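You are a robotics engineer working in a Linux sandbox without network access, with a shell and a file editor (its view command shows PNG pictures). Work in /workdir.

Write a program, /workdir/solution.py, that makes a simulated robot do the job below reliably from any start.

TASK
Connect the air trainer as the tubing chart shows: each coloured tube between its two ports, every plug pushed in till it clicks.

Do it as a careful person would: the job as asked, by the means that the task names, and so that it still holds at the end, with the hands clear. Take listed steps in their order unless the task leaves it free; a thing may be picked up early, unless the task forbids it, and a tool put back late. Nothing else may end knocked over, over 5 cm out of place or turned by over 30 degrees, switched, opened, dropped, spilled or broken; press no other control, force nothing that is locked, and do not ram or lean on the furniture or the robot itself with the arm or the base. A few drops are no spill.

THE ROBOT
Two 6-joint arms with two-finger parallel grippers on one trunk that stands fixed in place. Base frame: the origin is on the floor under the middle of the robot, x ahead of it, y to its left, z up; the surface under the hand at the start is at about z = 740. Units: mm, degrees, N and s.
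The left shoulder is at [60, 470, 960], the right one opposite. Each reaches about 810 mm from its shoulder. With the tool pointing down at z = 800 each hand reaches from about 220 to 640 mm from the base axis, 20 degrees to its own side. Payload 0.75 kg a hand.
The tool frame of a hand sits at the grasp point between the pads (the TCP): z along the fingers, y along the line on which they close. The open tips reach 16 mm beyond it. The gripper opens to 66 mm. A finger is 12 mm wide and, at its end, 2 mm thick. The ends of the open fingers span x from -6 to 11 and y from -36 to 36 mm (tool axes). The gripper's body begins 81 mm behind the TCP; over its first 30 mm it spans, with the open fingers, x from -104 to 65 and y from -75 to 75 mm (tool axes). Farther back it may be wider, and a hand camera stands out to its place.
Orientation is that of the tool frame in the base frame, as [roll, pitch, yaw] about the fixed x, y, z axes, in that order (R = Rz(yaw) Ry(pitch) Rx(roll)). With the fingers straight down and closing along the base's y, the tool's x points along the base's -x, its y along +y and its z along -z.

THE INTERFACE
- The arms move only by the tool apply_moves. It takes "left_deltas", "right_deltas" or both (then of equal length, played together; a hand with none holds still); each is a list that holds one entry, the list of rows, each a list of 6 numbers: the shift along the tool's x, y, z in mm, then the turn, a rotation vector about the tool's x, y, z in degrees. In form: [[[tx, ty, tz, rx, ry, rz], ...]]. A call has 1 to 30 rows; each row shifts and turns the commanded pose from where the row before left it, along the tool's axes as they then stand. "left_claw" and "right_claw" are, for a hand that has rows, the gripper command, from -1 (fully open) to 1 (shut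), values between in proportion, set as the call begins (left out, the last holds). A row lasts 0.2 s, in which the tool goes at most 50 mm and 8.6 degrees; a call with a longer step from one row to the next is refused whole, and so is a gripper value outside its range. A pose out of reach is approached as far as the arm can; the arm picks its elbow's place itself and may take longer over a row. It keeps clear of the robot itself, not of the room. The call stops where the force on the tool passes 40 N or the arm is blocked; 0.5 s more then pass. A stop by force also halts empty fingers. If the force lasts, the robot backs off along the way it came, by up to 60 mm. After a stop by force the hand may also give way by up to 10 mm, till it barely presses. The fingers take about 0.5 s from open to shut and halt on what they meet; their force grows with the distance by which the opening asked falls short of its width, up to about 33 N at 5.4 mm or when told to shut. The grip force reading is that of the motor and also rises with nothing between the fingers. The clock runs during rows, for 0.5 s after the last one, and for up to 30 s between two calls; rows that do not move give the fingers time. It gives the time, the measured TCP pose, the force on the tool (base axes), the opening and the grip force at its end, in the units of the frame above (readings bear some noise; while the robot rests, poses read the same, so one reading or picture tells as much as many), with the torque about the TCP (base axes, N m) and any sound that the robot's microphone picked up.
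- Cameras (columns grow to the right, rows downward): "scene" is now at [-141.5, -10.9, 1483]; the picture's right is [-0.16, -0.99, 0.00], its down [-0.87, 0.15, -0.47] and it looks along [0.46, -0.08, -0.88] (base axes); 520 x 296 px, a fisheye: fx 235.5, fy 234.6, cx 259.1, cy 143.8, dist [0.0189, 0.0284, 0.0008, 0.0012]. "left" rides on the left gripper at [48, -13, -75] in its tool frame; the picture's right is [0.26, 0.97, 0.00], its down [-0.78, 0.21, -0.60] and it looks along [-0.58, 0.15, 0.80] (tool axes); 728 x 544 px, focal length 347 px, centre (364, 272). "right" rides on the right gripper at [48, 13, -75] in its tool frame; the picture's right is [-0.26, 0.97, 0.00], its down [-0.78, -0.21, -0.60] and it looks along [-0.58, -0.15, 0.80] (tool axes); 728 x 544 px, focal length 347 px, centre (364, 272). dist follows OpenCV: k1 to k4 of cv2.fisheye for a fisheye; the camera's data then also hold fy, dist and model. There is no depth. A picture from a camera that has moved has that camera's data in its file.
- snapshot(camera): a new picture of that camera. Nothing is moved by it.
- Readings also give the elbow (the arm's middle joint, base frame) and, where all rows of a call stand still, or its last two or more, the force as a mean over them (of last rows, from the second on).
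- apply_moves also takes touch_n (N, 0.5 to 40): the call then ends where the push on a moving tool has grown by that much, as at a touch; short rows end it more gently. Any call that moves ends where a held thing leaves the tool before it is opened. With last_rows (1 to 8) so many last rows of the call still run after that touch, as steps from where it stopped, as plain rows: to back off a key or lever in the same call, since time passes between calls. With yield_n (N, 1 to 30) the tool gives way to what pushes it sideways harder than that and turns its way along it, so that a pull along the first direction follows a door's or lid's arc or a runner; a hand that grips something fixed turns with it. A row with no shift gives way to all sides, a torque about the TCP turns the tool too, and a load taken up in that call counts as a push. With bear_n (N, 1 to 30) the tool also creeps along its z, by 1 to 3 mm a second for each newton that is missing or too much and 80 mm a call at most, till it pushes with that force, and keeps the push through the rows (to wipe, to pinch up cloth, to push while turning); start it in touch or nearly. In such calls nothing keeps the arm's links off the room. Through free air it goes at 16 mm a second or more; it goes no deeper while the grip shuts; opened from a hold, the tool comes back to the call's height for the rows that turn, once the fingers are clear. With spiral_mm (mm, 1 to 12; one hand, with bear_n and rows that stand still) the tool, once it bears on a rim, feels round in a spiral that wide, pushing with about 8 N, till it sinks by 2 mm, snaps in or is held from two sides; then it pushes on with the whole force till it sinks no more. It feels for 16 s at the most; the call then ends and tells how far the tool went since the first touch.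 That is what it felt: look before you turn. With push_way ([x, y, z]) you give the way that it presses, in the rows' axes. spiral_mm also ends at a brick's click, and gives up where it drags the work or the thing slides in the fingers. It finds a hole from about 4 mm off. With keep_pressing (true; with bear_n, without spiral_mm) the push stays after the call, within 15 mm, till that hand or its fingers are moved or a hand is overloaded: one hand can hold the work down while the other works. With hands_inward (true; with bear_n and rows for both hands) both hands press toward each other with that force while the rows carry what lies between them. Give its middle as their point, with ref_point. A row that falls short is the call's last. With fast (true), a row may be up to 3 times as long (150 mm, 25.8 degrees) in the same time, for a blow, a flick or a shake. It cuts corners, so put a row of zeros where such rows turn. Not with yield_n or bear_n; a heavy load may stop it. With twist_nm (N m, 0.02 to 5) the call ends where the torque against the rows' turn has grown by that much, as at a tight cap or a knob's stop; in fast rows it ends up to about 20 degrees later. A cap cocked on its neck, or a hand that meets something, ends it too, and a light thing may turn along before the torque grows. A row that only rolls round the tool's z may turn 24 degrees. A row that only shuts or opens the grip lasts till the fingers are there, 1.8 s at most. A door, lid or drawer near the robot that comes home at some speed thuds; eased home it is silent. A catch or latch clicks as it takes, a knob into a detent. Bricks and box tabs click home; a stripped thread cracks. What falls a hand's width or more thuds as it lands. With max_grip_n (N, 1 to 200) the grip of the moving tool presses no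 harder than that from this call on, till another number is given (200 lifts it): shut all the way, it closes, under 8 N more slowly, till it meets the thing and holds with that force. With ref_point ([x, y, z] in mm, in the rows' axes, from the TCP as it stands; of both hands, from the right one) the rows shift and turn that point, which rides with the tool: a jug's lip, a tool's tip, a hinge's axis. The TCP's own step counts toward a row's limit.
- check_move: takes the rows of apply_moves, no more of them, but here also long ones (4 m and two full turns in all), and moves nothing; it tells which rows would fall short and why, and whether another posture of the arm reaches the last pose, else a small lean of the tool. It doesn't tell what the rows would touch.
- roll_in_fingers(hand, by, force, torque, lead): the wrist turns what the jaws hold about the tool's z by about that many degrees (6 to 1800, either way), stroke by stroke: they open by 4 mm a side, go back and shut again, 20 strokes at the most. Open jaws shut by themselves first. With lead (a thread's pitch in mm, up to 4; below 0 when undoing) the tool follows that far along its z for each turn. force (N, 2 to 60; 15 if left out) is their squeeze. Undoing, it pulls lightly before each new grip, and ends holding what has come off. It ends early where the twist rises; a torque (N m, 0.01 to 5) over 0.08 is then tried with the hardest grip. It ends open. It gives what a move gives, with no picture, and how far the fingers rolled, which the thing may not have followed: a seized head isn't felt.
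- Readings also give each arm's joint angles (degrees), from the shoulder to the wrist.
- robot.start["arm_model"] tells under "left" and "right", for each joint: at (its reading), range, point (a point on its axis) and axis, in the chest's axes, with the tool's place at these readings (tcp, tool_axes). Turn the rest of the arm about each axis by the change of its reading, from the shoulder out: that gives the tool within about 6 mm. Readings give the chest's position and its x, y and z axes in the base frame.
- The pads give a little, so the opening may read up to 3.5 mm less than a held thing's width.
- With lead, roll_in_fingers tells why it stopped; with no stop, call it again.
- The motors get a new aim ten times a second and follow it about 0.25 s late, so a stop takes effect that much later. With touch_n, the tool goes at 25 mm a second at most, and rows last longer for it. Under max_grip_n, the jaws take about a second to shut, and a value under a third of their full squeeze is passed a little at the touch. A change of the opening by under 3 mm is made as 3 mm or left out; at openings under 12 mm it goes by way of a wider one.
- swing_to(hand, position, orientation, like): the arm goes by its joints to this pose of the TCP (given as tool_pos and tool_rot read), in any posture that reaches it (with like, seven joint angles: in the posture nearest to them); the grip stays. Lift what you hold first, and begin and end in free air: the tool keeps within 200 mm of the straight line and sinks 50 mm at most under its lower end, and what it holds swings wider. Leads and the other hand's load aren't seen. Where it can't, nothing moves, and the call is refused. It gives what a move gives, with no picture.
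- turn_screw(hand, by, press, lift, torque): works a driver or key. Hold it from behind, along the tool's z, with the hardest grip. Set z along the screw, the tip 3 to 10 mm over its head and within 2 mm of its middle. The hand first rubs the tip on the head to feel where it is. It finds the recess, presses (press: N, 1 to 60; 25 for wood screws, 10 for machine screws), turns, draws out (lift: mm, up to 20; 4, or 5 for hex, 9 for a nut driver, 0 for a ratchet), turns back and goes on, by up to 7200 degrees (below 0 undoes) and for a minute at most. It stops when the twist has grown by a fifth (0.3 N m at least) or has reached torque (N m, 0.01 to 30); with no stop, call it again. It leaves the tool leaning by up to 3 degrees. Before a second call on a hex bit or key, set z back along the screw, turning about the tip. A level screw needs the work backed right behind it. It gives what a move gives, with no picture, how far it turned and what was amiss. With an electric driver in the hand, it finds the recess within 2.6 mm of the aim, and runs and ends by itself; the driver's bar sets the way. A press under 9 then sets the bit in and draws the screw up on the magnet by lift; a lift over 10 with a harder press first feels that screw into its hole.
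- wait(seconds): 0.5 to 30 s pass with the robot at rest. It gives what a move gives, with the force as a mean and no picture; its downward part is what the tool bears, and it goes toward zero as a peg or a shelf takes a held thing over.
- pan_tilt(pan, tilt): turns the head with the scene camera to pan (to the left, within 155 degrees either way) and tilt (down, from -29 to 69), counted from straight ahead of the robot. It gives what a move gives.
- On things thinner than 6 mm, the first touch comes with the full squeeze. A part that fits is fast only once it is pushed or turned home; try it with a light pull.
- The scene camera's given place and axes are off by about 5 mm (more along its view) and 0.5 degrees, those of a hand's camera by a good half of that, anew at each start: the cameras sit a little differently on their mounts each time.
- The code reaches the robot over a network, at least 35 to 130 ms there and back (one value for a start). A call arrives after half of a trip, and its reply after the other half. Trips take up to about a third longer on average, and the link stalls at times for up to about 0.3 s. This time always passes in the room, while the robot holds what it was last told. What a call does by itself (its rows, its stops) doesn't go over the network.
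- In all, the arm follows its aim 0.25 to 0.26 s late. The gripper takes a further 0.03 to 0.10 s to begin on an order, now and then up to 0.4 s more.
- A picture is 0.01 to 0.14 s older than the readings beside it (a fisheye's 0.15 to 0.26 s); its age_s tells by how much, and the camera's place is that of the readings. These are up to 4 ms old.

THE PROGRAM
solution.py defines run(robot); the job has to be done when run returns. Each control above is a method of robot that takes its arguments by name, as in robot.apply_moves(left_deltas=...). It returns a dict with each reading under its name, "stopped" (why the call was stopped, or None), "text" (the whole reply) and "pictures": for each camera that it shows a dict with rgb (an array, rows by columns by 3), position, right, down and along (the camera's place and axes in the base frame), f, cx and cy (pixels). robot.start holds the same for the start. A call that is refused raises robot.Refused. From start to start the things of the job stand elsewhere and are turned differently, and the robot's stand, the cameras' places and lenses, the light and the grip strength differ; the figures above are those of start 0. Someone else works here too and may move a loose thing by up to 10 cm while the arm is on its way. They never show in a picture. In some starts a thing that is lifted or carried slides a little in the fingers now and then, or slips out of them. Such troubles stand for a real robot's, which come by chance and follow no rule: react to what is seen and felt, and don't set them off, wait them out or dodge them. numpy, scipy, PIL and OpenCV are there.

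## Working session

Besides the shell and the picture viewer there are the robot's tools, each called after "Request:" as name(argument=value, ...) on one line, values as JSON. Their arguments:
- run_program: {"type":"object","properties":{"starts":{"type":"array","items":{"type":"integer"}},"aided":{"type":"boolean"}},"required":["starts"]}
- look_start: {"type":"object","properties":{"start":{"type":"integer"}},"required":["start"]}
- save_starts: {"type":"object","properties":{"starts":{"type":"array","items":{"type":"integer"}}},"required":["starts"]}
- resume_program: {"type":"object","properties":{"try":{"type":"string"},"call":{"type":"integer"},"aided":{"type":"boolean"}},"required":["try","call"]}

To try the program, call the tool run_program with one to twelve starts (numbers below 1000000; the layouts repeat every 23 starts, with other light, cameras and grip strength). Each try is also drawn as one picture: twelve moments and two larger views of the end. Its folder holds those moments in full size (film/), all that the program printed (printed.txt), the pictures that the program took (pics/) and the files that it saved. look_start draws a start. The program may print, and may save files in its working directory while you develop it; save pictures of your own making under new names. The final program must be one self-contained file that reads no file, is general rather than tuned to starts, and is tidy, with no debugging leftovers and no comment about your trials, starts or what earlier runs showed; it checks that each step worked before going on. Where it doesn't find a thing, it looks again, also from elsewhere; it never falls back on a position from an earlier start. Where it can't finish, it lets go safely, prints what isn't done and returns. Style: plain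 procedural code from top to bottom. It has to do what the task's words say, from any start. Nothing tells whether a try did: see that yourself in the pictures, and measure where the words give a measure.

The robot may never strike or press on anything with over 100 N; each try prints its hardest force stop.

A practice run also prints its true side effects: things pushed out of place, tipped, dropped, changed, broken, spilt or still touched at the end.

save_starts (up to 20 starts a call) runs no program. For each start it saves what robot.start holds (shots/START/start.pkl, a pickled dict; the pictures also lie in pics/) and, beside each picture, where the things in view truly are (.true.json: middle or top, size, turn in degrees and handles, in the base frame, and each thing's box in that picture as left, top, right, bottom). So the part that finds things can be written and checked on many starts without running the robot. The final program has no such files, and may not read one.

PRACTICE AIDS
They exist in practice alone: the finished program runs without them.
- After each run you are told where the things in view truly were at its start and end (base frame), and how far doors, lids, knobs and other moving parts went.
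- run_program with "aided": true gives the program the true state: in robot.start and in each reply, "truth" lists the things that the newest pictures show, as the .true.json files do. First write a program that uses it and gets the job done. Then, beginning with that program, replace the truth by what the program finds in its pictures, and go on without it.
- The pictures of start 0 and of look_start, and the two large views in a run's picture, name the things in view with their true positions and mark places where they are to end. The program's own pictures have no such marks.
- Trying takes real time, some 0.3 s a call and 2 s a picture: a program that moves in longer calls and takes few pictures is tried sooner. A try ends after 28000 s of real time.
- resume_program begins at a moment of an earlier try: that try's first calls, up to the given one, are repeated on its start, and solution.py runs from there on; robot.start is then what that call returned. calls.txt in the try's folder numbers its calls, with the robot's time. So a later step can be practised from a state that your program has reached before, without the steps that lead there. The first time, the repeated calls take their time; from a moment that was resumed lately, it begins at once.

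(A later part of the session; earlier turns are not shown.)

```bash
cd /workdir; cat src/d_see.py
```

```text
# ---------------------------------------------------------------- pictures

def make_view(job, hand, picture):
    arm = job[hand]
    read = compose(read_camera(picture), invert(arm["read_mount"]))
    view = {"hand": hand, "rgb": np.asarray(picture["rgb"], np.float32), "opening": arm["opening"],
            "lens": (picture["f"], np.array([picture["cx"], picture["cy"]]) - 0.5), "layers": {},
            "angles": solve_joints(arm, read, arm["angles"])}
    view["grey"] = view["rgb"].mean(axis=2)
    view["camera"] = true_camera(job, job["errors"], view)[0]
    return view


def snapshot(job, hand):
    return make_view(job, hand, job["robot"].snapshot(camera=hand)["pictures"][hand])


def project(lens, camera, points):
    local = (points - camera[0]) @ camera[1]
    return local[..., :2] / np.maximum(local[..., 2:], 1.0) * lens[0] + lens[1]


def pixel_slope(lens, camera, points):
    """How the pixels of these points change as the camera is nudged: points by 2 by 6."""
    here = project(lens, camera, points)
    return np.stack([(project(lens, nudge(camera, step), points) - here) / 0.01 for step in 0.01 * np.eye(6)], -1)


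def hit_plane(view, pixels, point, normal):
    """Where the rays through these pixels meet a plane, and their depths there."""
    flat = (np.asarray(pixels, float) - view["lens"][1]) / view["lens"][0]
    rays = np.concatenate([flat, np.ones_like(flat[..., :1])], -1) @ view["camera"][1].T
    depth = (point - view["camera"][0]) @ normal / (rays @ normal + 1e-9)
    return view["camera"][0] + rays * depth[..., None], depth


def sample(image, pixels, outside=0.0):
    pixels = np.asarray(pixels, np.float32)
    return cv2.remap(image, pixels[..., 0], pixels[..., 1], cv2.INTER_LINEAR, borderValue=outside)


def outline(pixels, spacing):
    """Spots along the hull of these corners: their weights for each corner, and the outward normals."""
    hull = cv2.convexHull(pixels.astype(np.float32), returnPoints=False)[:, 0]
    weights, normals = [], []
    for first, second in zip(hull, np.roll(hull, -1)):
        along = pixels[second] - pixels[first]
        length = np.hypot(*along)
        if length > 1.5:
            count = max(1, int(length / spacing))
            block = np.zeros((count, len(pixels)))
            block[:, second] = (np.arange(count) + 0.5) / count
            block[:, first] = 1 - block[:, second]
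            weights.append(block)
            normals += [[along[1] / length, -along[0] / length]] * count
    return (np.vstack(weights), np.array(normals)) if weights else (np.zeros((0, len(pixels))), np.zeros((0, 2)))


def in_hull(corners, pixels, margin):
    hull = cv2.convexHull(corners.astype(np.float32))
    return np.array([cv2.pointPolygonTest(hull, (float(u), float(v)), True) > -margin for u, v in pixels], bool)


# ---------------------------------------------------------------- the fingers

def finger_corners(opening, side, length=28.0):
    """The corners of the end of one finger, in the tool's frame."""
    corners = []
    for back in (0.0, length):
        inner = opening / 2 + 0.09 * back
        outer = inner + 1.7 + 0.35 * back
        corners += [(-1.9 - 0.35 * back, side * inner, 15.5 - back), (8.05 + 0.28 * back, side * inner, 15.5 - back),
                    (-1.9 - 0.175 * back, side * outer, 15.5 - back), (8.05 + 0.2 * back, side * outer, 15.5 - back)]
    return np.array(corners)


def measure_mount(job, hand, views):
    """Find where the camera sits on the hand, from the edges of the open fingers."""
    given = job[hand]["read_mount"]
    doubt = np.array([2.5, 2.5, 3.5, 0.1, 0.1, 0.1])
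    found = np.zeros(6)
    for reach in (24, 24, 16, 12, 8, 6, 4, 4):
        mount = nudge(given, found)
        matrix, pull = np.diag(doubt ** -2), -found / doubt ** 2
        offsets = np.arange(-reach, reach + 0.1, 0.25)
        for view, side in itertools.product(views, (1, -1)):
            image = cv2.GaussianBlur(view["grey"] if reach < 6 else 100 * np.log(view["grey"] + 25), (0, 0), 1.0)
            corners = finger_corners(view["opening"], side)
            weights, normals = outline(project(view["lens"], mount, corners), 4.0)
            real = weights[:, :4].any(axis=1)
            points, normals = weights[real] @ corners, normals[real]
            across = sample(image, project(view["lens"], mount, points)[:, None] + normals[:, None] * offsets[:, None])
            rise = across[:, 8:] - across[:, :-8]
            miss = offsets[4:-4][rise.argmax(axis=1)]
            weight = (rise.max(axis=1) > 15) / (1 + (4 * miss / reach) ** 2)
            slope = np.einsum("ni,nij->nj", normals, pixel_slope(view["lens"], mount, points))
            matrix += slope.T @ (slope * weight[:, None])
            pull += slope.T @ (weight * miss)
        found += np.linalg.solve(matrix, pull)
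    job[hand]["mount"] = nudge(given, found)


# ---------------------------------------------------------------- the ports, and the arms' errors

def trainer_pose(errors):
    """The trainer's frame: on the line of the ports, level with the button, with x into the ports."""
    return np.array([520.0, 150.0, TABLE_Z + PORT_HEIGHT]) + errors[:3], turn(0, 0, errors[3])


def port_points(errors):
    return place(trainer_pose(errors), np.outer(PORT_Y, [0, 1, 0]))


def ring_match(image, radius):
    """How much each pixel looks like the middle of a thin bright ring in a dark collar."""
    steps = np.arange(-int(1.8 * radius), int(1.8 * radius) + 1)
    distance = np.hypot(*np.meshgrid(steps, steps)) / radius
    collar = (distance < 1.75).astype(np.float32)
    ring = np.exp(-0.5 * ((distance - 1) / 0.14) ** 2)
    ring = (ring - np.average(ring, weights=collar)) * collar
    total, squares = cv2.filter2D(image, -1, collar), cv2.filter2D(image ** 2, -1, collar)
    spread = np.maximum(squares - total ** 2 / collar.sum(), 0) + 4 * collar.sum()
    return cv2.filter2D(image, -1, ring / np.linalg.norm(ring)) / np.sqrt(spread)


def find_rings(view, pose, half_width, half_height, scales, least=0.72):
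    """The pixels of the rings that show in a rectangle on the y-z plane of this pose."""
    grain = 0.4
    across, up = np.arange(-half_width, half_width, grain), np.arange(-half_height, half_height, grain)
    grid = np.stack(np.broadcast_arrays(0.0, across[None], up[:, None]), -1)
    flat = cv2.GaussianBlur(sample(view["grey"], project(view["lens"], view["camera"], place(pose, grid))), (0, 0), 0.8)
    match = np.max([ring_match(flat, scale * RING_RADIUS / grain) for scale in scales], axis=0)
    peaks = (match == ndimage.maximum_filter(match, 25)) & (match > least)
    pixels = []
    for row, column in np.argwhere(peaks[1:-1, 1:-1]):
        near = match[row:row + 3, column:column + 3]
        fine = [0.5 * (a - c) / min(a - 2 * b + c, -1e-6) for a, b, c in (near[1], near[:, 1])]
        spot = grid[row + 1, column + 1] + grain * np.r_[0, fine]
        pixels.append(project(view["lens"], view["camera"], place(pose, spot)))
    return np.array(pixels).reshape(-1, 2)


def predict_rings(job, errors, view, ports):
    """The pixels of these ports' rings, how they change with the errors, and their own scatter."""
    camera, camera_slope = true_camera(job, errors, view)
    points = port_points(errors)[ports]
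    by_camera = pixel_slope(view["lens"], camera, points)
    slope = by_camera @ camera_slope
    slope[..., :3] = -by_camera[..., :3]
    slope[..., 3] = -np.einsum("nij,nj->ni", by_camera[..., :3], np.cross(UP, points - trainer_pose(errors)[0])) * DEGREE
    slack = by_camera.reshape(-1, 6) * SLACK
    scatter = slack @ slack.T + 0.3 ** 2 * np.eye(len(slack))
    return project(view["lens"], camera, points), slope.reshape(len(slack), -1), scatter


def fit_errors(job, sightings, errors, rounds):
    """The errors that best explain the rings seen, their covariance and the misfit that is left."""
    for _ in range(rounds):
        matrix, pull, misfit = np.diag(DOUBT ** -2), -errors / DOUBT ** 2, np.sum((errors / DOUBT) ** 2)
        for sighting in sightings:
            pixels, slope, scatter = predict_rings(job, errors, sighting, sighting["ports"])
            miss = (sighting["pixels"] - pixels).ravel()
            weight = np.linalg.inv(scatter)
            size = miss @ weight @ miss
            if rounds == 1:
                weight /= max(1.0, size / (3 * len(miss)))
            matrix += slope.T @ weight @ slope
            pull += slope.T @ weight @ miss
            misfit += size
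        errors = errors + np.linalg.solve(matrix, pull)
    return errors, np.linalg.inv(matrix), misfit


def make_sighting(view, ports, pixels):
    return {"hand": view["hand"], "angles": view["angles"], "lens": view["lens"],
            "ports": np.array(ports), "pixels": np.array(pixels)}


def name_rings(job, view, pixels):
    """The longest match of the rings, taken from left to right, with the spacing of the ports."""
    trainer = trainer_pose(job["errors"])
    spots = (hit_plane(view, pixels, trainer[0], trainer[1][:, 0])[0] - trainer[0]) @ trainer[1]
    order = np.argsort(-spots[:, 1])
    pixels, spots = pixels[order], spots[order]
    matches = set()
    for rings in itertools.combinations(range(len(pixels)), 3):
        ends = spots[list(rings)]
        line = np.polyfit(ends[:, 1], ends[:, 2], 1)
        on_line = np.abs(np.polyval(line, spots[:, 1]) - spots[:, 2]) < 2
        if not on_line[list(rings)].all():
            continue
        for ports in itertools.combinations(range(len(PORTS)), 3):
            along = PORT_Y[list(ports)]
            gain, offset, bend = np.linalg.solve(np.c_[ends[:, 1], np.ones(3), -ends[:, 1] * along], along)
            if 0.6 < gain < 1.6 and abs(bend) < 1e-3:
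                gaps = np.abs(((gain * spots[:, 1] + offset) / (1 + bend * spots[:, 1]))[:, None] - PORT_Y)
                good = np.flatnonzero(on_line & (gaps.min(axis=1) < 1.5))
                matches.add((tuple(good), tuple(gaps.argmin(axis=1)[good])))
    for rings, ports in sorted(matches, key=lambda match: -len(match[0]))[:6]:
        if len(rings) >= 5:
            sighting = make_sighting(view, ports, pixels[list(rings)])
            sightings = job["sightings"] + [sighting]
            errors, spread, misfit = fit_errors(job, sightings, job["errors"], 6)
            if misfit < 40 + 5 * sum(len(each["ports"]) for each in sightings):
                job.update(errors=errors, spread=spread, sightings=sightings)
                return True
    return False


def find_trainer(job, view):
    """Look for the whole row of ports in a view, knowing only roughly where it stands."""
    middle, rotation = trainer_pose(job["errors"])
    window = np.array([middle[0], view["camera"][0][1], middle[2]]), rotation
    pixels = find_rings(view, window, 400, 90, (0.72, 0.85, 1.0, 1.17, 1.37), 0.68)
    return 5 <= len(pixels) <= 16 and name_rings(job, view, pixels)


def follow_rings(job, view):
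    """Find the rings of the free ports near where they are expected and refine the errors by them."""
    trainer, points = trainer_pose(job["errors"]), port_points(job["errors"])
    expected, slope, scatter = predict_rings(job, job["errors"], view, np.arange(len(PORTS)))
    scatter = scatter + slope @ job["spread"] @ slope.T
    found = {}
    for port, point in enumerate(points):
        ray = point - view["camera"][0]
        inside = np.all((expected[port] > 8) & (expected[port] < np.array(view["grey"].shape[::-1]) - 8))
        if inside and port not in job["filled"] and ray @ trainer[1][:, 0] > 0.45 * np.linalg.norm(ray):
            pixels = find_rings(view, (point, trainer[1]), 22, 22, (1.0,), 0.8)
            if len(pixels) == 1:
                found[port] = pixels[0]
    while found:
        ports = list(found)
        rows = np.ravel([(2 * port, 2 * port + 1) for port in ports])
        weight = np.linalg.inv(scatter[np.ix_(rows, rows)])
        surprise = weight @ (np.array(list(found.values())) - expected[ports]).ravel() / np.sqrt(np.diag(weight))
        if np.abs(surprise).max() < 6:
            job["sightings"].append(make_sighting(view, ports, list(found.values())))
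            for _ in range(2):
                job["errors"], job["spread"], _ = fit_errors(job, job["sightings"], job["errors"], 1)
            view["camera"] = true_camera(job, job["errors"], view)[0]
            break
        del found[ports[np.abs(surprise).argmax() // 2]]
    view["rings"] = found


def look(job, hand):
    view = snapshot(job, hand)
    follow_rings(job, view)
    return view


# ---------------------------------------------------------------- the plugs

def octagons(*sections):
    """The corners of eight-sided sections of a plug, each given as (x, radius across the flats)."""
    angles = (22.5 + 45 * np.arange(8)) * DEGREE
    return np.vstack([np.c_[np.full(8, x), np.cos(angles), np.sin(angles)] * [1, 1.082 * radius, 1.082 * radius]
                      for x, radius in sections])


BODY = octagons((-BODY_END, 6.5), (1 - BODY_END, PLUG_RADIUS), (BODY_END - 1, PLUG_RADIUS), (BODY_END, 6.5))
FERRULE = octagons((-BODY_END, 4.6), (FERRULE_END, 3.2), (FERRULE_END - 8, 3.0))
NIPPLE = octagons((BODY_END, 3.0), (NIPPLE_END, 3.0))


def colour_layers(view, colour):
    """Where a view shows this colour, and how strongly."""
    if "hsv" not in view:
        rgb = cv2.GaussianBlur(view["rgb"], (0, 0), 0.8) / 255
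        some = rgb[::4, ::4].reshape(-1, 3)
        cast = some[(np.ptp(some, axis=1) < 0.25 * some.max(axis=1)) & (some.max(axis=1) < 0.95)].mean(axis=0)
        view["hsv"] = cv2.cvtColor(rgb * cast.mean() / cast, cv2.COLOR_RGB2HSV)
    if colour not in view["layers"]:
        low, middle, high = HUES[colour]
        hue, saturation, value = cv2.split(view["hsv"])
        tinted = ((hue - low) % 360 <= high - low) & (value > 0.12)
        mask = tinted & (saturation > 0.36)
        beside = cv2.dilate(mask.astype(np.uint8), np.ones((31, 31), np.uint8)) > 0
        mask |= tinted & beside & (saturation > 0.2) & (saturation * value > 0.07)
        strength = view["rgb"] @ np.cos((middle - np.array([0, 120, 240])) * DEGREE).astype(np.float32)
        view["layers"][colour] = mask.astype(np.float32), strength
    return view["layers"][colour]


def colour_edges(view, colour, pixels, normals, reach):
    """How far outwards from each pixel the colour ends; NaN where it doesn't end within reach."""
    offsets = np.arange(-reach - 3.5, reach + 3.6, 0.5)
    lines = pixels[:, None] + normals[:, None] * offsets[:, None]
    mask, strength = (sample(layer, lines, np.nan) for layer in colour_layers(view, colour))
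    ends = (mask[:, 7:-8] >= 0.5) & (mask[:, 8:-7] < 0.5)
    nearest = np.where(ends, np.abs(offsets[7:-8]), np.inf).argmin(axis=1) + 7
    near = np.take_along_axis(strength, nearest[:, None] + np.arange(-7, 8), axis=1)
    inner, outer = near[:, :4].mean(axis=1), near[:, -3:].mean(axis=1)
    share = np.clip((near[:, 2:-2] - outer[:, None]) / np.maximum(inner - outer, 1)[:, None], -0.2, 1.2)
    edge = offsets[nearest - 5] - 0.25 + 0.5 * share.sum(axis=1)
    return np.where(ends.any(axis=1) & (inner - outer > 10), edge, np.nan)


def visible_outline(job, view, plug, held):
    """The points of a plug's outline that neither its metal ends nor the fingers hide, with normals."""
    lens, camera, mount = view["lens"], view["camera"], job[view["hand"]]["mount"]
    weights, normals = outline(project(lens, camera, place(plug, BODY)), 2.5)
    points = weights @ BODY
    pixels = project(lens, camera, place(plug, points))
    hidden = np.any((pixels < 5) | (pixels > np.array(view["grey"].shape[::-1]) - 5), axis=1)
    ahead = (camera[0] - plug[0]) @ plug[1][:, 0]
    if abs(ahead) > BODY_END:
        hidden |= in_hull(project(lens, camera, place(plug, NIPPLE if ahead > 0 else FERRULE)), pixels, 1.0)
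    for side in [np.sign(mount[0][1])] if held else (1, -1):
        hidden |= in_hull(project(lens, mount, finger_corners(view["opening"], side, 60.0)), pixels, 2.0)
    return points[~hidden], normals[~hidden], 1 - hidden.mean() if len(hidden) else 0.0


def fit_plug(job, view, colour, guess, doubt, reaches=(8, 6, 4, 3, 3), held=False):
    """Fit a plug's outline to a view; doubt is in the plug's own axes.

    Returns its pose, the share of its visible outline that matches, and the share that is visible."""
    found, doubt = np.zeros(6), np.array(doubt, float)
    for reach in reaches:
        plug = compose(guess, (found[:3], turn(*found[3:])))
        points, normals, visible = visible_outline(job, view, plug, held)
        if len(points) < 8:
            return plug, 0.0, visible
        camera = compose(invert(guess), view["camera"])
        pixels = project(view["lens"], view["camera"], place(plug, points))
        miss = np.nan_to_num(colour_edges(view, colour, pixels, normals, reach), nan=1e3)
        moved = [project(view["lens"], camera, place((step[:3], turn(*step[3:])), points))
                 for step in found + 0.01 * np.eye(6)]
        slope = np.einsum("ni,jni->nj", normals, (np.array(moved) - pixels) / 0.01)
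        weight = (miss < 100) / (1 + (3.5 * miss / reach) ** 2) * (3 / reach) ** 2
        found += np.linalg.solve(slope.T @ (slope * weight[:, None]) + np.diag(doubt ** -2),
                                 slope.T @ (weight * miss) - found / doubt ** 2)
    return compose(guess, (found[:3], turn(*found[3:]))), np.mean(np.abs(miss) < 1.3), visible


def overlap(view, mask, plug):
    """The share of a plug's silhouette that a mask covers."""
    corners = project(view["lens"], view["camera"], place(plug, BODY))
    hull = cv2.convexHull(np.round(corners).astype(np.int32))
    left, top, width, height = cv2.boundingRect(hull)
    if max(width, height) > 400:
        return 0.0
    shape = cv2.fillConvexPoly(np.zeros((height, width), np.uint8), hull - (left, top), 1)
    pixels = np.argwhere(shape)[:, ::-1] + (left, top)
    return sample(mask, pixels[None, ::1 + len(pixels) // 2000]).mean()


def tube_behind(view, colour, plug):
    """How much of the stretch just behind a plug's ferrule shows the tube's colour."""
    grid = np.stack(np.broadcast_arrays(FERRULE_END - np.arange(2.0, 12.0)[:, None], np.arange(-3.0, 3.1)[None], 0.0), -1)
    pixels = project(view["lens"], view["camera"], place(plug, grid))
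    return sample(colour_layers(view, colour)[0], pixels).max(axis=1).mean()


def table_height(job):
    return trainer_pose(job["errors"])[0][2] - PORT_HEIGHT


def find_plugs(job, view, colour):
    """The loose plugs of one colour in a view, each as (pose, how well it is seen)."""
    mask = colour_layers(view, colour)[0]
    level = UP * (table_height(job) + PLUG_RADIUS)
    trainer, ports = trainer_pose(job["errors"]), port_points(job["errors"])
    thickness = cv2.distanceTransform(mask.astype(np.uint8), cv2.DIST_L2, 5)
    pixels = np.argwhere(thickness > 3)[:, ::-1]
    depth = hit_plane(view, pixels, level, UP)[1]
    thick = pixels[(depth > 0) & (thickness[pixels[:, 1], pixels[:, 0]] * depth > 0.62 * PLUG_RADIUS * view["lens"][0])]
    cores = np.zeros(mask.shape, np.uint8)
    cores[thick[:, 1], thick[:, 0]] = 1
    plugs = []
    for pixel in cv2.connectedComponentsWithStats(cores)[3][1:]:
        middle, depth = hit_plane(view, pixel, level, UP)
        local = (middle - trainer[0]) @ trainer[1]
        behind_ports = local[0] > 25 and PORT_Y[-1] - 130 < local[1] < PORT_Y[0] + 50
        if behind_ports or local[0] > 150 or middle[0] < 150 or np.linalg.norm(middle - view["camera"][0]) > 480:
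            continue
        seated = [ports[port] - trainer[1][:, 0] * BODY_END for port in CHART[colour] if port in job["filled"]]
        if any(np.linalg.norm(project(view["lens"], view["camera"], point) - pixel)
               < 9 * view["lens"][0] / np.linalg.norm(point - view["camera"][0]) for point in seated):
            continue
        guesses = [(middle, turn(0, 0, heading)) for heading in range(0, 180, 15)]
        guess = max(guesses, key=lambda pose: overlap(view, mask, pose))
        plug = fit_plug(job, view, colour, guess, (6, 6, 3, 5, 6, 20))[0]
        back = plug[0], plug[1] @ turn(0, 0, 180)
        behind = [tube_behind(view, colour, pose) for pose in (plug, back)]
        plug, match, visible = fit_plug(job, view, colour, (plug, back)[int(behind[1] > behind[0])],
                                        (6, 6, 3, 5, 6, 20), (3, 3))
        if match > 0.55 and visible > 0.4 and overlap(view, mask, plug) > 0.55:
            plugs.append((plug, match * visible * (0.3 + abs(behind[0] - behind[1]))))
    return plugs


# ---------------------------------------------------------------- the tubes

def tube_share(view, colour, points):
    """How well each of these points on the table lies on the middle of a tube of this colour."""
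    return sample(cv2.GaussianBlur(colour_layers(view, colour)[0], (0, 0), 2.5), project(view["lens"], view["camera"], points))


def trace_tube(view, colour, start, length):
    """Poses 4 mm apart along a tube that lies on the table, going on from this one as far as it shows."""
    kinks, bends = (each.ravel() for each in np.meshgrid(np.arange(-20.0, 21, 4), np.arange(-6.0, 7)))
    path = [start]
    while 4 * len(path) <= length:
        headings = heading_of(path[-1]) + kinks[:, None] + bends[:, None] * np.arange(24)
        steps = 2 * np.stack([np.cos(headings * DEGREE), np.sin(headings * DEGREE), 0 * headings], -1)
        arcs = path[-1][0] + steps.cumsum(axis=1)
        shares = tube_share(view, colour, arcs)
        fits = np.maximum(shares[:, :12].mean(axis=1), shares.mean(axis=1))
        best = np.argmax(fits - (kinks / 80) ** 2 - (bends / 25) ** 2)
        if fits[best] < 0.25:
            break
        path.append((arcs[best, 1], turn(0, 0, headings[best, 1])))
    return path


def tube_shift(view, colour, stretch):
    """How far sideways a view shows a stretch of tube from where it was traced. None if it isn't near there."""
    shifts = np.outer(np.arange(-12, 12.1, 0.5), stretch[len(stretch) // 2][1][:, 1])
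    fits = tube_share(view, colour, shifts[:, None] + [spot[0] for spot in stretch]).mean(axis=1)
    return shifts[ndimage.gaussian_filter1d(fits, 3).argmax()] if fits.max() > 0.35 else None


def clutter(view, colour, point, depth, width):
    """The share of the table round a point that a view shows covered by tubes of other colours."""
    across = np.stack(np.meshgrid(np.linspace(-1.6, 1.6, 41), np.linspace(-1.6, 1.6, 41), 0.0), -1)[:, :, 0]
    pixels = project(view["lens"], view["camera"], point + across * [depth, width, 0])
    covered = sum(sample(colour_layers(view, other)[0], pixels) for other in CHART if other != colour)
    return np.average(covered, weights=np.exp(-np.sum(across ** 2, axis=-1)))
```

```bash
cd /workdir; cat src/e_survey.py src/f_plan.py
```

```text
# ---------------------------------------------------------------- getting to know the place

def get_bearings(job):
    """Measure the cameras' mounts, find the trainer and learn the errors of both arms."""
    for hand in HANDS:
        side = side_of(hand)
        views = [make_view(job, hand, job["robot"].start["pictures"][hand])]
        for y in (380, 220):
            travel(job, hand, (np.array([370.0, side * y, 900.0]), tool_turn(0, -5)))
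            views.append(snapshot(job, hand))
        measure_mount(job, hand, views)
        for x, y, z, tilt, heading in ((330, 130, 880, 45, 0), (380, 90, 860, 45, 0), (300, 60, 900, 50, -10),
                                       (350, 200, 880, 45, -15), (400, 150, 880, 40, -10)):
            travel(job, hand, (np.array([x, 30 + side * y, z], float), tool_turn(side * heading, tilt)), opening=0)
            if find_trainer(job, snapshot(job, hand)):
                break
        else:
            raise RuntimeError("the trainer's ports aren't in sight")
        outer = port_points(job["errors"])[::side][0]
        for share, back, up, tilt, heading in ((0.0, 130, 70, 30, 0), (0.0, 90, 140, 5, -20), (0.4, 70, 50, 22, 10),
                                               (0.7, 150, 130, 10, 15), (0.9, 120, 60, 15, -15)):
            position = np.array([outer[0] - back, 40 * side + share * (outer[1] - 40 * side), outer[2] + up])
            for step in range(8):
                pose = position + step * np.array([-10, 10 * side, 0]), tool_turn(side * heading, tilt)
                if strain(job, hand, pose) < 6:
                    travel(job, hand, pose, opening=66)
                    look(job, hand)
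                    break


def overlook(job, point, height):
    """A picture of this spot on the table from about this height, by the hand that has it easiest."""
    choices = []
    for hand, heading, tilt, share in itertools.product(HANDS, (0, -30, 30), (-12, 0, 12, 24), (1.0, 0.8)):
        rotation = tool_turn(heading, tilt)
        sight = rotation @ [-0.22, 0.0, 1.0]
        camera = np.r_[point[:2], table_height(job)] + sight / sight[2] * height * share
        pose = camera - rotation @ job[hand]["mount"][0], rotation
        cost = strain(job, hand, pose) + abs(heading) / 20 + (tilt + 12) / 18 + 5 * (1 - share) + job[hand]["parked"]
        choices.append((cost, hand, pose))
    cost, hand, pose = min(choices, key=lambda choice: choice[0])
    if cost == np.inf:
        return None
    travel(job, hand, pose, opening=20)
    return look(job, hand)


def note_view(job, view):
    """Keep where a view shows loose plugs, unless they were seen better before."""
    for colour in CHART:
        if open_ports(job, colour):
            for plug, quality in find_plugs(job, view, colour):
                near = [each for each in job["plugs"][colour] if np.linalg.norm(each[0][0] - plug[0]) < 14]
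                if all(quality > each[1] for each in near):
                    others = [each for each in job["plugs"][colour] if not any(each is other for other in near)]
                    job["plugs"][colour] = sorted(others + [(plug, quality)], key=lambda each: -each[1])


def find_loose(job, colour):
    """Look over the table, first where they were last, till the loose plugs of a tube are seen."""
    wanted, front = len(open_ports(job, colour)), trainer_pose(job["errors"])[0][0]
    hints = job["hints"][colour] + [plug[0] for plug, _ in job["plugs"][colour]]
    middle = hints[0] if hints else port_points(job["errors"])[list(CHART[colour])].mean(axis=0)
    spots = [np.array([x, y, 0.0]) for x in np.arange(front - 70, 200, -110) for y in (-520, -320, -110, 110, 320, 520)]
    spots.sort(key=lambda spot: np.linalg.norm((spot - middle)[:2] * [1.5, 1]))
    job["plugs"][colour], job["hints"][colour], doubted = [], [], []
    for spot in hints[:3] + spots:
        height = 320.0
        while spot is not None:
            view = overlook(job, spot, height)
            if view is not None:
                note_view(job, view)
                show(job, view, colour, 'find')  # DEBUG
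            unsure = [plug[0] for plug, quality in job["plugs"][colour][:wanted] if quality < 0.6
                      and all(np.linalg.norm(plug[0] - other) > 20 for other in doubted)]
            spot, height = unsure[0] if unsure else None, 230.0
            doubted += unsure[:1]
        if sum(quality > 0.3 for _, quality in job["plugs"][colour]) >= wanted:
            break
    return [level(plug) for plug, _ in job["plugs"][colour][:wanted]]


def open_ports(job, colour):
    return [port for port in CHART[colour] if port not in job["filled"]]


def new_job(robot):
    job = {"robot": robot, "errors": np.zeros(len(DOUBT)), "spread": np.diag(DOUBT ** 2), "sightings": [],
           "clicks": 0, "failures": [], "filled": set(), "unsure": set()}
    for notes in ("plugs", "hints", "tries"):
        job[notes] = {colour: [] for colour in CHART}
    for hand in HANDS:
        job[hand] = describe_arm(robot.start, hand)
    return job


# ---------------------------------------------------------------- choosing what to do

def grip_for(tilt):
    """Where a plug taken off the table at this tilt lies in the tool's frame."""
    depth = 15.5 - (6.2 - 5.5 * abs(np.sin(tilt * DEGREE))) / np.cos(tilt * DEGREE)
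    return np.array([2.5, 0.0, depth]), tool_turn(0, tilt).T


def tilt_of(grip):
    return np.arcsin(grip[1][2, 0]) / DEGREE


def level(plug):
    return plug[0], turn(0, 0, heading_of(plug))


def at_port(job, port, depth, roll):
    """A plug's pose on a port's axis, with its tip so deep in the port."""
    rotation = trainer_pose(job["errors"])[1]
    return port_points(job["errors"])[port] + rotation[:, 0] * (depth - NIPPLE_END), rotation @ turn(roll, 0, 0)


def hand_points():
    """Points on the surface of the half-open fingers and the gripper's body."""
    fingers = [(x, y * (14 + 0.6 * back), 15.5 - back) for back in range(0, 97, 12) for y in (-1, -0.5, 0.5, 1)
               for x in (-1.9 - 0.35 * back, 8 + 0.28 * back)]
    around = np.arange(0, 360, 30) * DEGREE
    return np.array(fingers + [(85 * np.cos(a) - 20, 75 * np.sin(a), z) for a in around for z in (-81, -111)])


HAND_POINTS = hand_points()


def pose_cost(job, hand, tool):
    """The strain of a tool pose; infinite where the hand would touch the robot's trunk or the trainer."""
    cost = strain(job, hand, tool)
    if cost == np.inf or place(tool, HAND_POINTS)[:, 0].min() < TRUNK_FRONT:
        return np.inf
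    x, y, z = place(compose(invert(trainer_pose(job["errors"])), tool), HAND_POINTS).T
    inside = (x > -6) & (z < -28) | (x > -2) & (z < 12) | (x > 6) & (z < 40) | (x > 18) & (z < 70)
    return np.inf if np.any(inside & (y > -540) & (y < 215)) else cost


def holding_cost(job, hand, plug, grip):
    tool = compose(plug, invert(grip))
    return pose_cost(job, hand, tool) + 0.3 * strain(job, hand, shifted(tool, z=60))


def wrist_turn(job, hand, first, last):
    """How far the tool turns about the vertical as the joints take it from one pose to another."""
    spins = []
    for tool in (first, last):
        x, y, _ = tool[0] - HAND_LENGTH * tool[1][:, 2] - job[hand]["shoulder"]
        swing = np.arctan2(y, x) / DEGREE
        spins.append(swing + wrap(heading_of(tool) + 180 - swing))
    return spins[1] - spins[0]


def colour_of(port):
    return next(colour for colour in CHART if port in CHART[colour])


def side_of_port(port):
    return 1 if port == CHART[colour_of(port)][0] else -1


def unwound(heading, port):
    """A tube end's heading, counted so that turning it back to zero leaves no loop in the tube."""
    return wrap(heading - 60 * side_of_port(port)) + 60 * side_of_port(port)


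def best_roll(job, hand, port, grip):
    """The cost of pushing a plug held like this into a port, and the best roll about its axis for that."""
    tilt = tilt_of(grip)
    if not -3 < tilt < 44:
        return np.inf, 0
    costs = [(holding_cost(job, hand, at_port(job, port, 14, roll), grip)
              + 0.3 * strain(job, hand, compose(at_port(job, port, -50, roll), invert(grip))) + (roll / 14) ** 2, roll)
             for roll in (0, 10, -10, 20, -20)]
    cost, roll = min(costs)
    return cost + ((tilt - 21) / 8) ** 2, roll


def direct_ways(job, plug, port):
    """The ways, each as (cost, hand, tilt), to take a plug from the table straight to its port."""
    ways = []
    for hand, tilt in itertools.product(HANDS, TILTS):
        grip = grip_for(tilt)
        cost = holding_cost(job, hand, plug, grip) + best_roll(job, hand, port, grip)[0]
        turned = wrist_turn(job, hand, *(compose(pose, invert(grip)) for pose in (plug, at_port(job, port, 0, 0))))
        if cost < np.inf and abs(turned + unwound(heading_of(plug), port)) < 120:
            ways.append((cost + 3 * job["failures"].count((port, hand, tilt)), hand, tilt))
    return ways


def pair_up(job, colour, plugs):
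    """Each loose plug with its port. The one that leads as the tube goes to its ports comes first."""
    ports, points = open_ports(job, colour), port_points(job["errors"])
    if len(plugs) < len(ports):
        ports = [ports[int(plugs[0][0][1] > points[ports, 1].mean()) - 1]]
    pairs = list(zip(sorted(plugs, key=lambda plug: -plug[0][1]), ports))
    return pairs if sum(points[port, 1] - plug[0][1] for plug, port in pairs) > 0 else pairs[::-1]


def lies_badly(job, colour, pairs):
    """Whether a short tube had better be laid out afresh before its first plug is taken."""
    if len(pairs) < 2 or TUBE_LENGTH[colour] > LONGEST_LIFTED:
        return False
    stretch = np.linalg.norm(port_points(job["errors"])[pairs[0][1]] - pairs[1][0][0])
    return stretch > TUBE_LENGTH[colour] + 20 or not all(direct_ways(job, *pair) for pair in pairs)


# ---------------------------------------------------------------- choosing how to shift a tube

FINGERTIPS = np.vstack([finger_corners(10, side)[:4] for side in (1, -1)])
LEANS = sorted(itertools.product(range(-40, 41, 10), range(-30, 31, 10)), key=lambda lean: np.hypot(*lean))


def pinch_pose(job, hand, point, heading, height):
    """The cost and the easiest pose of a hand that pinches a tube of this heading so high over a point."""
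    best = np.inf, None
    for tilt, roll in LEANS:
        cost = (tilt / 20) ** 2 + (roll / (10 if height < 5 else 20)) ** 2
        if cost < best[0]:
            rotation = tool_turn(heading, tilt, roll)
            tips = FINGERTIPS @ rotation.T
            tool = np.r_[point[:2] - tips.mean(axis=0)[:2], table_height(job) + height - tips[:, 2].min()], rotation
            best = min(best, (cost + pose_cost(job, hand, tool), tool), key=lambda each: each[0])
    return best


def pinches(job, colour, view, path, port):
    """The best place on a traced tube for each hand and way round of its fingers.

    A short loose tube is taken by its middle, so that it hangs as a U; otherwise a tube is taken near the plug."""
    length = TUBE_LENGTH[colour]
    liftable = length <= LONGEST_LIFTED and len(open_ports(job, colour)) == 2
    best = {}
    for step in range(10, len(path) - 4, 2):
        spot, along = path[step], 4.0 * step
        whole = liftable and abs(along - length / 2) < 30
        if whole or along < 130:
            cost = abs(along - length / 2) / 8 if whole else 12 * liftable + abs(along - 65) / 15
            cost += 60 * clutter(view, colour, spot[0], 12, 12) + 10 * (tube_share(view, colour, spot[0][None, None]).item() < 0.4)
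            cost += 4 * job["failures"].count((port, step // 5))
            turned = wrap(2 * (90 - heading_of(spot))) / 2 if whole else (
                45 * side_of_port(port) - unwound(heading_of(spot) + 180, port))
            for hand, flip in itertools.product(HANDS, (0, 180)):
                ease, tool = pinch_pose(job, hand, spot[0], heading_of(spot) + flip, 0)
                if cost + ease < best.get((hand, flip, whole), {"cost": np.inf})["cost"]:
                    best[hand, flip, whole] = {
                        "cost": cost + ease, "hand": hand, "step": step, "whole": whole, "tool": tool, "turned": turned,
                        "heading": heading_of(spot) + flip, "flip": flip,
                        "hang": (max(along, length - along) if whole else along) + NIPPLE_END - FERRULE_END}
    return list(best.values())


def laying_points(pinch, landing, port):
    """Where the fingertips go, each as (x, y, height), to set a hanging plug on a landing and draw it flat."""
    way = 0.0 if pinch["whole"] else 45 * side_of_port(port) * DEGREE
    run = 0.92 * pinch["hang"] if pinch["whole"] else pinch["hang"] + 8
    first = np.r_[landing[:2], pinch["hang"] - 10]
    last = np.array([landing[0] - run * np.cos(way), landing[1] - run * np.sin(way), 10.0])
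    return np.vstack([first + 55 * UP, np.linspace(first, last, 5)])


def landings(job, colour, pinch, port):
    """The places, each with its cost, on which a pinched tube's plug can be set down on the way to its port."""
    ports, front = port_points(job["errors"]), trainer_pose(job["errors"])[0][0]
    target = ports[list(CHART[colour]) if pinch["whole"] else [port], 1].mean()
    fixed = [place(at_port(job, other, 14, 0), [FERRULE_END, 0, 0]) - table_height(job) * UP
             for other in CHART[colour] if other in job["filled"]]
    places = []
    for back, aside in itertools.product((85, 70, 125, 165), sorted(range(-400, 401, 20), key=abs)):
        landing = np.array([front - back, target + aside, table_height(job)])
        cost = abs(aside) / 25 + abs(back - 85) / 20
        points = laying_points(pinch, landing, port)[[0, -1]]
        slack = TUBE_LENGTH[colour] - 4 * pinch["step"] - 25
        if cost > min([each[0] for each in places], default=np.inf) + 6 or points[1, 0] < 225 or any(
                np.linalg.norm(points - end, axis=1).max() > slack for end in fixed):
            continue
        for point in points:
            ease, tool = pinch_pose(job, pinch["hand"], point, pinch["heading"] + pinch["turned"], point[2])
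            cost += 0.3 * ease
        if cost < np.inf and abs(wrist_turn(job, pinch["hand"], pinch["tool"], tool) - pinch["turned"]) < 120:
            places.append((cost, landing))
    return sorted(places, key=lambda each: each[0])
```

```bash
cd /workdir; cat src/g_act.py
```

```text
# ---------------------------------------------------------------- taking, carrying and letting go

def reach_down(job, hand, tool):
    """Lower the open fingers to this pose, with care on the last stretch, and shut them."""
    move(job, hand, shifted(tool, z=30), shifted(tool, z=18), stride=15.0)
    for height in (7, 1, 0, 0):
        move(job, hand, shifted(tool, z=height), stride=10.0, free=height > 1)
        miss = difference(tool_pose(job, hand), tool)
        if height < 2 and miss[2] < 1.0 and np.linalg.norm(miss[:2]) < 2.5:
            break
    set_fingers(job, hand, 0)
    print('   shut', job[hand]["opening"], 'miss', miss)  # DEBUG


def haul(job, hand, poses):
    """Carry what is in the fingers through these poses. Tells whether it neither slipped out nor snagged."""
    arm = job[hand]
    for last, pose in zip([tool_pose(job, hand)] + poses, poses):
        if not move(job, hand, pose, stride=20.0) or arm["opening"] < 1.0:
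            print('   LOST or stopped', arm["opening"])  # DEBUG
            return False
        lag = np.linalg.norm(tool_pose(job, hand)[0] - pose[0])
        (lag > 7 or np.linalg.norm(arm["force"]) > 8) and print('   haul', pose[0], 'lag %.1f' % lag, arm["force"])  # DEBUG
        if lag > 10 and np.linalg.norm(arm["force"]) > 10:
            print('   SNAG')  # DEBUG
            move(job, hand, last, stride=20.0, free=False)
            return False
    return True


def let_go(job, hand):
    """Open the fingers a little and draw them away."""
    set_fingers(job, hand, max(job[hand]["opening"], 7) + 11)
    job[hand]["load"] = None
    tool = tool_pose(job, hand)
    back = -tool[1][:, 2] * [1, 1, 0]
    move(job, hand, shifted(tool, *(15 * UP + 15 * back)), shifted(tool, *(45 * UP + 25 * back)), stride=15.0)


def set_aside(job, hand):
    """Lay down whatever is in the fingers near where it is, clear of the ports."""
    colour, job[hand]["load"] = job[hand]["load"], None
    tool = tool_pose(job, hand)
    if job[hand]["opening"] > 1.0:
        tool = shifted(tool, x=min(0.0, trainer_pose(job["errors"])[0][0] - 85 - tool[0][0]))
        low = shifted(tool, z=table_height(job) + 5 - place(tool, FINGERTIPS)[:, 2].min())
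        move(job, hand, tool, shifted(low, z=10), stride=15.0, free=False)
        move(job, hand, low, stride=8.0, free=False)
    let_go(job, hand)
    job["hints"][colour].insert(0, tool[0])


# ---------------------------------------------------------------- shifting a tube

def plan_shift(job, colour, plug, port):
    """Look at a tube and at where it should go. Returns its path, the pinch and the landing, or None."""
    plans = []
    for offset in ((0, 0, 0), (0, 70, 0), (0, -70, 0)):
        view = None if plans else overlook(job, place(plug, [-70, 0, 0]) + offset, 300.0)
        if view is not None:
            plug = min([each for each, _ in find_plugs(job, view, colour)] + [shifted(plug, z=20)],
                       key=lambda each: np.linalg.norm(each[0] - plug[0]))
            ferrule = np.r_[place(plug, [FERRULE_END, 0, 0])[:2], table_height(job) + TUBE_RADIUS]
            path = trace_tube(view, colour, (ferrule, turn(0, 0, heading_of(plug) + 180)), 184)
            show(job, view, colour, 'trace')  # DEBUG
            plans = [(pinch, landings(job, colour, pinch, port)) for pinch in pinches(job, colour, view, path, port)]
            plans = [(pinch, places) for pinch, places in plans if places]
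            print('   traced', len(path), 'plans', len(plans))  # DEBUG
    if not plans:
        return None
    pinch, places = min(plans, key=lambda plan: plan[0]["cost"] + plan[1][0][0])
    view = overlook(job, places[0][1] - [30, 0, 0], 300.0)
    if view is not None:
        places = [(cost + 60 * clutter(view, colour, landing - [30, 0, 0], 30, 55 if pinch["whole"] else 25), landing)
                  for cost, landing in places]
    return path, pinch, min(places, key=lambda each: each[0])[1]


def pinch_tube(job, colour, path, pinch):
    """Look at the chosen place on a tube from close by, and pinch it. Tells whether it is held."""
    hand, tool, step = pinch["hand"], pinch["tool"], pinch["step"]
    travel(job, hand, shifted(tool, z=90), shifted(tool, z=48), opening=18)
    view = look(job, hand)
    show(job, view, colour, 'pinch')  # DEBUG
    shift = tube_shift(view, colour, path[step - 4:step + 5])
    print('   aside', shift)  # DEBUG
    if shift is None:
        return False
    reach_down(job, hand, shifted(tool, *shift))
    if 1.0 < job[hand]["opening"] < 6.5:
        job[hand]["load"] = colour
        return True
    let_go(job, hand)
    return False


def shift_tube(job, colour, plug, port):
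    """Lift a tube till its plug hangs free, and lay it out with the plug pointing at the trainer.

    It goes as near to the port as the hand reaches. Tells whether there was a way to try that."""
    plan = plan_shift(job, colour, plug, port)
    if plan is None:
        return False
    path, pinch, landing = plan
    hand, spot = pinch["hand"], path[pinch["step"]][0]
    print('   shift', hand, 'whole' if pinch["whole"] else 'near', 4 * pinch["step"], spot, round(pinch["heading"]), round(pinch["turned"]), 'cost %.1f' % pinch["cost"], 'to', landing)  # DEBUG
    if not pinch_tube(job, colour, path, pinch):
        print('   FAILED pinch')  # DEBUG
        job["failures"].append((port, pinch["step"] // 5))
        return True
    top, *laying = laying_points(pinch, landing, port)
    low = np.r_[spot[:2], 35.0]
    high = np.array([max(spot[0], 290.0), spot[1], top[2]]) if len(open_ports(job, colour)) == 2 else low
    shares = np.linspace(0, 1, 2 + int(np.linalg.norm(top - high) / 80 + abs(pinch["turned"]) / 60))
    way = [(point, 0.0) for point in np.linspace(low, high, 1 + int((high[2] - low[2]) / 55), endpoint=False)]
    way += [(high + share * (top - high), share) for share in shares]
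    carrying, lowering = ([pinch_pose(job, hand, point, pinch["heading"] + share * pinch["turned"], point[2])[1]
                           for point, share in points] for points in (way, [(point, 1.0) for point in laying]))
    job["plugs"][colour] = []
    if haul(job, hand, [pose for pose in carrying if pose is not None]):
        move(job, hand, *[pose for pose in lowering if pose is not None], stride=12.0, free=False)
        job["hints"][colour].insert(0, landing - [40, 0, 0])
        let_go(job, hand)
    else:
        print('   FAILED shift')  # DEBUG
        job["failures"].append((port, pinch["step"] // 5))
        set_aside(job, hand)
    return True


# ---------------------------------------------------------------- handling a plug

def holds_plug(job, hand):
    return 12.0 < job[hand]["opening"] < 16.8


def measure_grip(job, hand, colour, view, grip):
    """Where the plug lies in the fingers, which may have let it slide. None if it isn't seen there."""
    tool = true_tool(job, hand, view["angles"])
    best = 0.0, None
    for pitch, along in ((0, 0), (0, 6), (0, -6), (20, 0), (-20, 0), (40, 0), (-40, 0), (0, -12)):
        plug = compose(compose(tool, grip), (np.array([along, 0.0, 0.0]), turn(0, pitch, 0)))
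        plug, match, _ = fit_plug(job, view, colour, plug, (5, 0.5, 4, 3, 10, 1.5), (14, 10, 6, 4, 3, 3), held=True)
        best = max(best, (match, compose(invert(tool), plug)), key=lambda each: each[0])
        if match > 0.8:
            break
    return best[1] if best[0] > 0.6 else None


def pick_up(job, hand, colour, plug, grip):
    """Take a plug off the table. Returns where it lies in the fingers, or None if it isn't held."""
    for _ in range(3):
        tool = compose(plug, invert(grip))
        if holding_cost(job, hand, plug, grip) == np.inf:
            return None
        travel(job, hand, shifted(tool, z=90), shifted(tool, z=48), opening=26)
        view = look(job, hand)
        show(job, view, colour, 'pick')  # DEBUG
        seen = [each for each, _ in find_plugs(job, view, colour)]
        fitted, match, _ = fit_plug(job, view, colour, plug, (6, 6, 3, 5, 6, 10), (12, 8, 6, 4, 3, 3))
        seen += [fitted] if match > 0.6 else []
        if not seen:
            return None
        found = level(min(seen, key=lambda each: np.linalg.norm(each[0] - plug[0])))
        change, plug = difference(found, plug), found
        print('   pick', hand, plug[0], round(heading_of(plug)), 'change', change, 'match %.2f' % match)  # DEBUG
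        if np.linalg.norm(change[:2]) < 8 and abs(change[5]) < 10:
            break
        if np.linalg.norm(change[:2]) > 25 or abs(change[5]) > 30:
            return None
    plug[0][2] = np.clip(plug[0][2], table_height(job) + PLUG_RADIUS, table_height(job) + 16)
    tool = compose(plug, invert(grip))
    reach_down(job, hand, tool)
    if holds_plug(job, hand):
        job[hand]["load"] = colour
        move(job, hand, shifted(tool, z=25), stride=12.0)
        view = look(job, hand)
        held = measure_grip(job, hand, colour, view, grip) if holds_plug(job, hand) else None
        show(job, view, colour, 'held')  # DEBUG
        if held is not None:
            print('   grip', difference(compose(invert(grip), held), (np.zeros(3), np.eye(3))))  # DEBUG
            return held
        move(job, hand, shifted(tool, z=2), stride=12.0, free=False)
    let_go(job, hand)
    return None


def carry(job, hand, goal, grip):
    """Carry the held plug low over the table to a pose."""
    start, height = compose(tool_pose(job, hand), grip), table_height(job) + 62
    first, last = (joints_for(job, hand, compose((np.r_[pose[0][:2], height], pose[1]), invert(grip)))
                   for pose in (start, goal))
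    poses = []
    for share in np.linspace(0, 1, 2 + int(np.linalg.norm(goal[0] - start[0]) / 50 + np.abs(last - first).max() / 40)):
        rotation = compose(true_tool(job, hand, first + share * (last - first)), grip)[1]
        poses.append(compose((np.r_[(start[0] + share * (goal[0] - start[0]))[:2], height], rotation), invert(grip)))
    return haul(job, hand, [pose for pose in poses if strain(job, hand, pose) < np.inf])


def tip_offset(job, hand, port, grip):
    """How deep the held plug's tip is in a port, and how far it is off the port's axis."""
    tip = place(compose(tool_pose(job, hand), grip), [NIPPLE_END, 0, 0])
    return (tip - port_points(job["errors"])[port]) @ trainer_pose(job["errors"])[1]


def pushing_aim(job, hand, plug, grip, force):
    """The joints' aim at which the soft arm, held up at this plug pose, puts this force on the plug's tip."""
    arm = job[hand]
    angles = joints_for(job, hand, compose(plug, invert(grip)))
    tool, axes, points = chain(arm, angles)
    give = twists(axes, points, place(compose(tool, grip), [NIPPLE_END, 0, 0]))[:3].T / DEGREE / STIFFNESS[:, None]
    lead = give @ trainer_pose(job["errors"])[1] @ force
    lead += give[:, 1] * (np.clip(lead[0], -LONGEST_LEAD, LONGEST_LEAD) - lead[0]) / give[0, 1]
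    return angles + lead + arm["drift"]


def sight_port(job, hand, colour, port, grip, roll):
    """Look at the held plug and its port together. Returns the grip as it is now, or None if it won't do."""
    for depth in (-38, -24):
        move(job, hand, compose(shifted(at_port(job, port, depth, roll), z=-4), invert(grip)), stride=12.0)
        view = look(job, hand)
        seen = measure_grip(job, hand, colour, view, grip) if holds_plug(job, hand) else None
        show(job, view, colour, 'line')  # DEBUG
        if seen is None or best_roll(job, hand, port, seen)[0] == np.inf:
            return None
        print('   line', depth, port in view["rings"], 'grip change', difference(compose(invert(grip), seen), (np.zeros(3), np.eye(3))), 'tip', tip_offset(job, hand, port, seen))  # DEBUG
        grip = seen
    return grip


def find_mouth(job, hand, port, grip, roll):
    """Set the plug's tip on the port and work it into the bore with light pushes to all sides."""
    for depth in (-14, -9, -5, -2.5, 2.5):
        if not move(job, hand, compose(at_port(job, port, depth, roll), invert(grip)), stride=8.0, free=depth < 0):
            return False
        depth > -3 and print('   near', depth, tip_offset(job, hand, port, grip), job[hand]["force"])  # DEBUG
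    for size in (2.0, 3.0, 4.0, 5.0, None):
        depth, *aside = tip_offset(job, hand, port, grip)
        if depth > 2.8 or np.hypot(*aside) > 4 or size is None:
            return depth > 2.8 and np.hypot(*aside) < 3
        inward = -np.array(aside) * (2.5 if depth < 1 else 1.0) / max(0.7, np.hypot(*aside))
        forces = [(push, *(inward + size * np.array(way))) for way in ((0, 1), (1, 0), (0, -1), (-1, 0))
                  for push in (7.0, 7.0, 2.5)] + [(6.0, 0.0, 0.0)] * 2
        plug = at_port(job, port, depth + 1, roll)
        if not send_aims(job, hand, [pushing_aim(job, hand, plug, grip, force) for force in forces]):
            return False
        print('   seek', size, tip_offset(job, hand, port, grip), job[hand]["force"])  # DEBUG


def push_home(job, hand, port, grip, roll):
    """Push straight along the port's axis, harder by steps and rocking a little if it binds, till it clicks."""
    arm, clicks = job[hand], job["clicks"]
    rocking = [(0, 0)] + [(size * pitch, size * yaw) for size in (1.5, 3.0, 4.5)
                          for pitch, yaw in ((1, 0), (-1, 0), (0, 0.6), (0, -0.6))]
    force, trim, lean, stalls = 6.0, np.zeros(6), np.zeros(2), 0
    depth, *aside = tip_offset(job, hand, port, grip)
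    mouth = shifted(at_port(job, port, NIPPLE_END, 0), 0.0, *aside)
    for _ in range(30):
        force = min(force + 4, 22.0 if depth > 6 else 11.0)
        rock = lean + rocking[stalls]
        plug = compose(mouth, (np.zeros(3), turn(0, *rock)))
        plug = compose(plug, (np.array([depth + 1.5 - NIPPLE_END, 0.0, 0.0]), turn(roll, 0, 0)))
        stopped = not send_aims(job, hand, [pushing_aim(job, hand, plug, grip, (force, 0, 0)) + trim] * 2, 10.0)
        offset = tip_offset(job, hand, port, grip)
        print('   push', force, rock, offset, arm["force"], difference(compose(tool_pose(job, hand), grip), plug)[3:], job["clicks"] - clicks)  # DEBUG
        if stopped or job["clicks"] > clicks or not holds_plug(job, hand) or offset[0] > 19 or np.hypot(*offset[1:]) > 5:
            break
        reached = joints_for(job, hand, compose(shifted(plug, offset[0] - depth - 1.5), invert(grip)))
        trim = np.clip(trim + 0.4 * (reached - arm["angles"]), -1, 1)
        if offset[0] > depth + 0.6:
            lean, stalls = rock, 0
        elif force >= (18 if depth > 6 else 11):
            stalls += 1
        if stalls == len(rocking):
            break
        depth = offset[0]
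    send_aims(job, hand, [arm["angles"] + arm["drift"]], stride=20.0)
    return offset[0] > 11 if job["clicks"] > clicks else stalls == len(rocking) and 13.8 < offset[0] < 16.5


def draw_back(job, hand, port, grip, roll):
    """Pull a plug that hasn't clicked straight out of its port again."""
    for force in (0, 3, 5, 7, 9, 12, 15):
        depth = tip_offset(job, hand, port, grip)[0]
        if depth > 2.2:
            send_aims(job, hand, [pushing_aim(job, hand, at_port(job, port, depth - 4, roll), grip, (-force, 0, 0))], 10.0)
            print('   back', force, tip_offset(job, hand, port, grip), job[hand]["force"])  # DEBUG
    move(job, hand, compose(at_port(job, port, -25, roll), invert(grip)), stride=8.0, free=False)


def plug_in(job, hand, colour, port, grip, roll):
    """Line the held plug up with its port and push it home. Tells whether it clicked."""
    for _ in range(4):
        grip = sight_port(job, hand, colour, port, grip, roll)
        if grip is None:
            break
        if find_mouth(job, hand, port, grip, roll) and push_home(job, hand, port, grip, roll):
            return True
        draw_back(job, hand, port, grip, roll)
    return False
```

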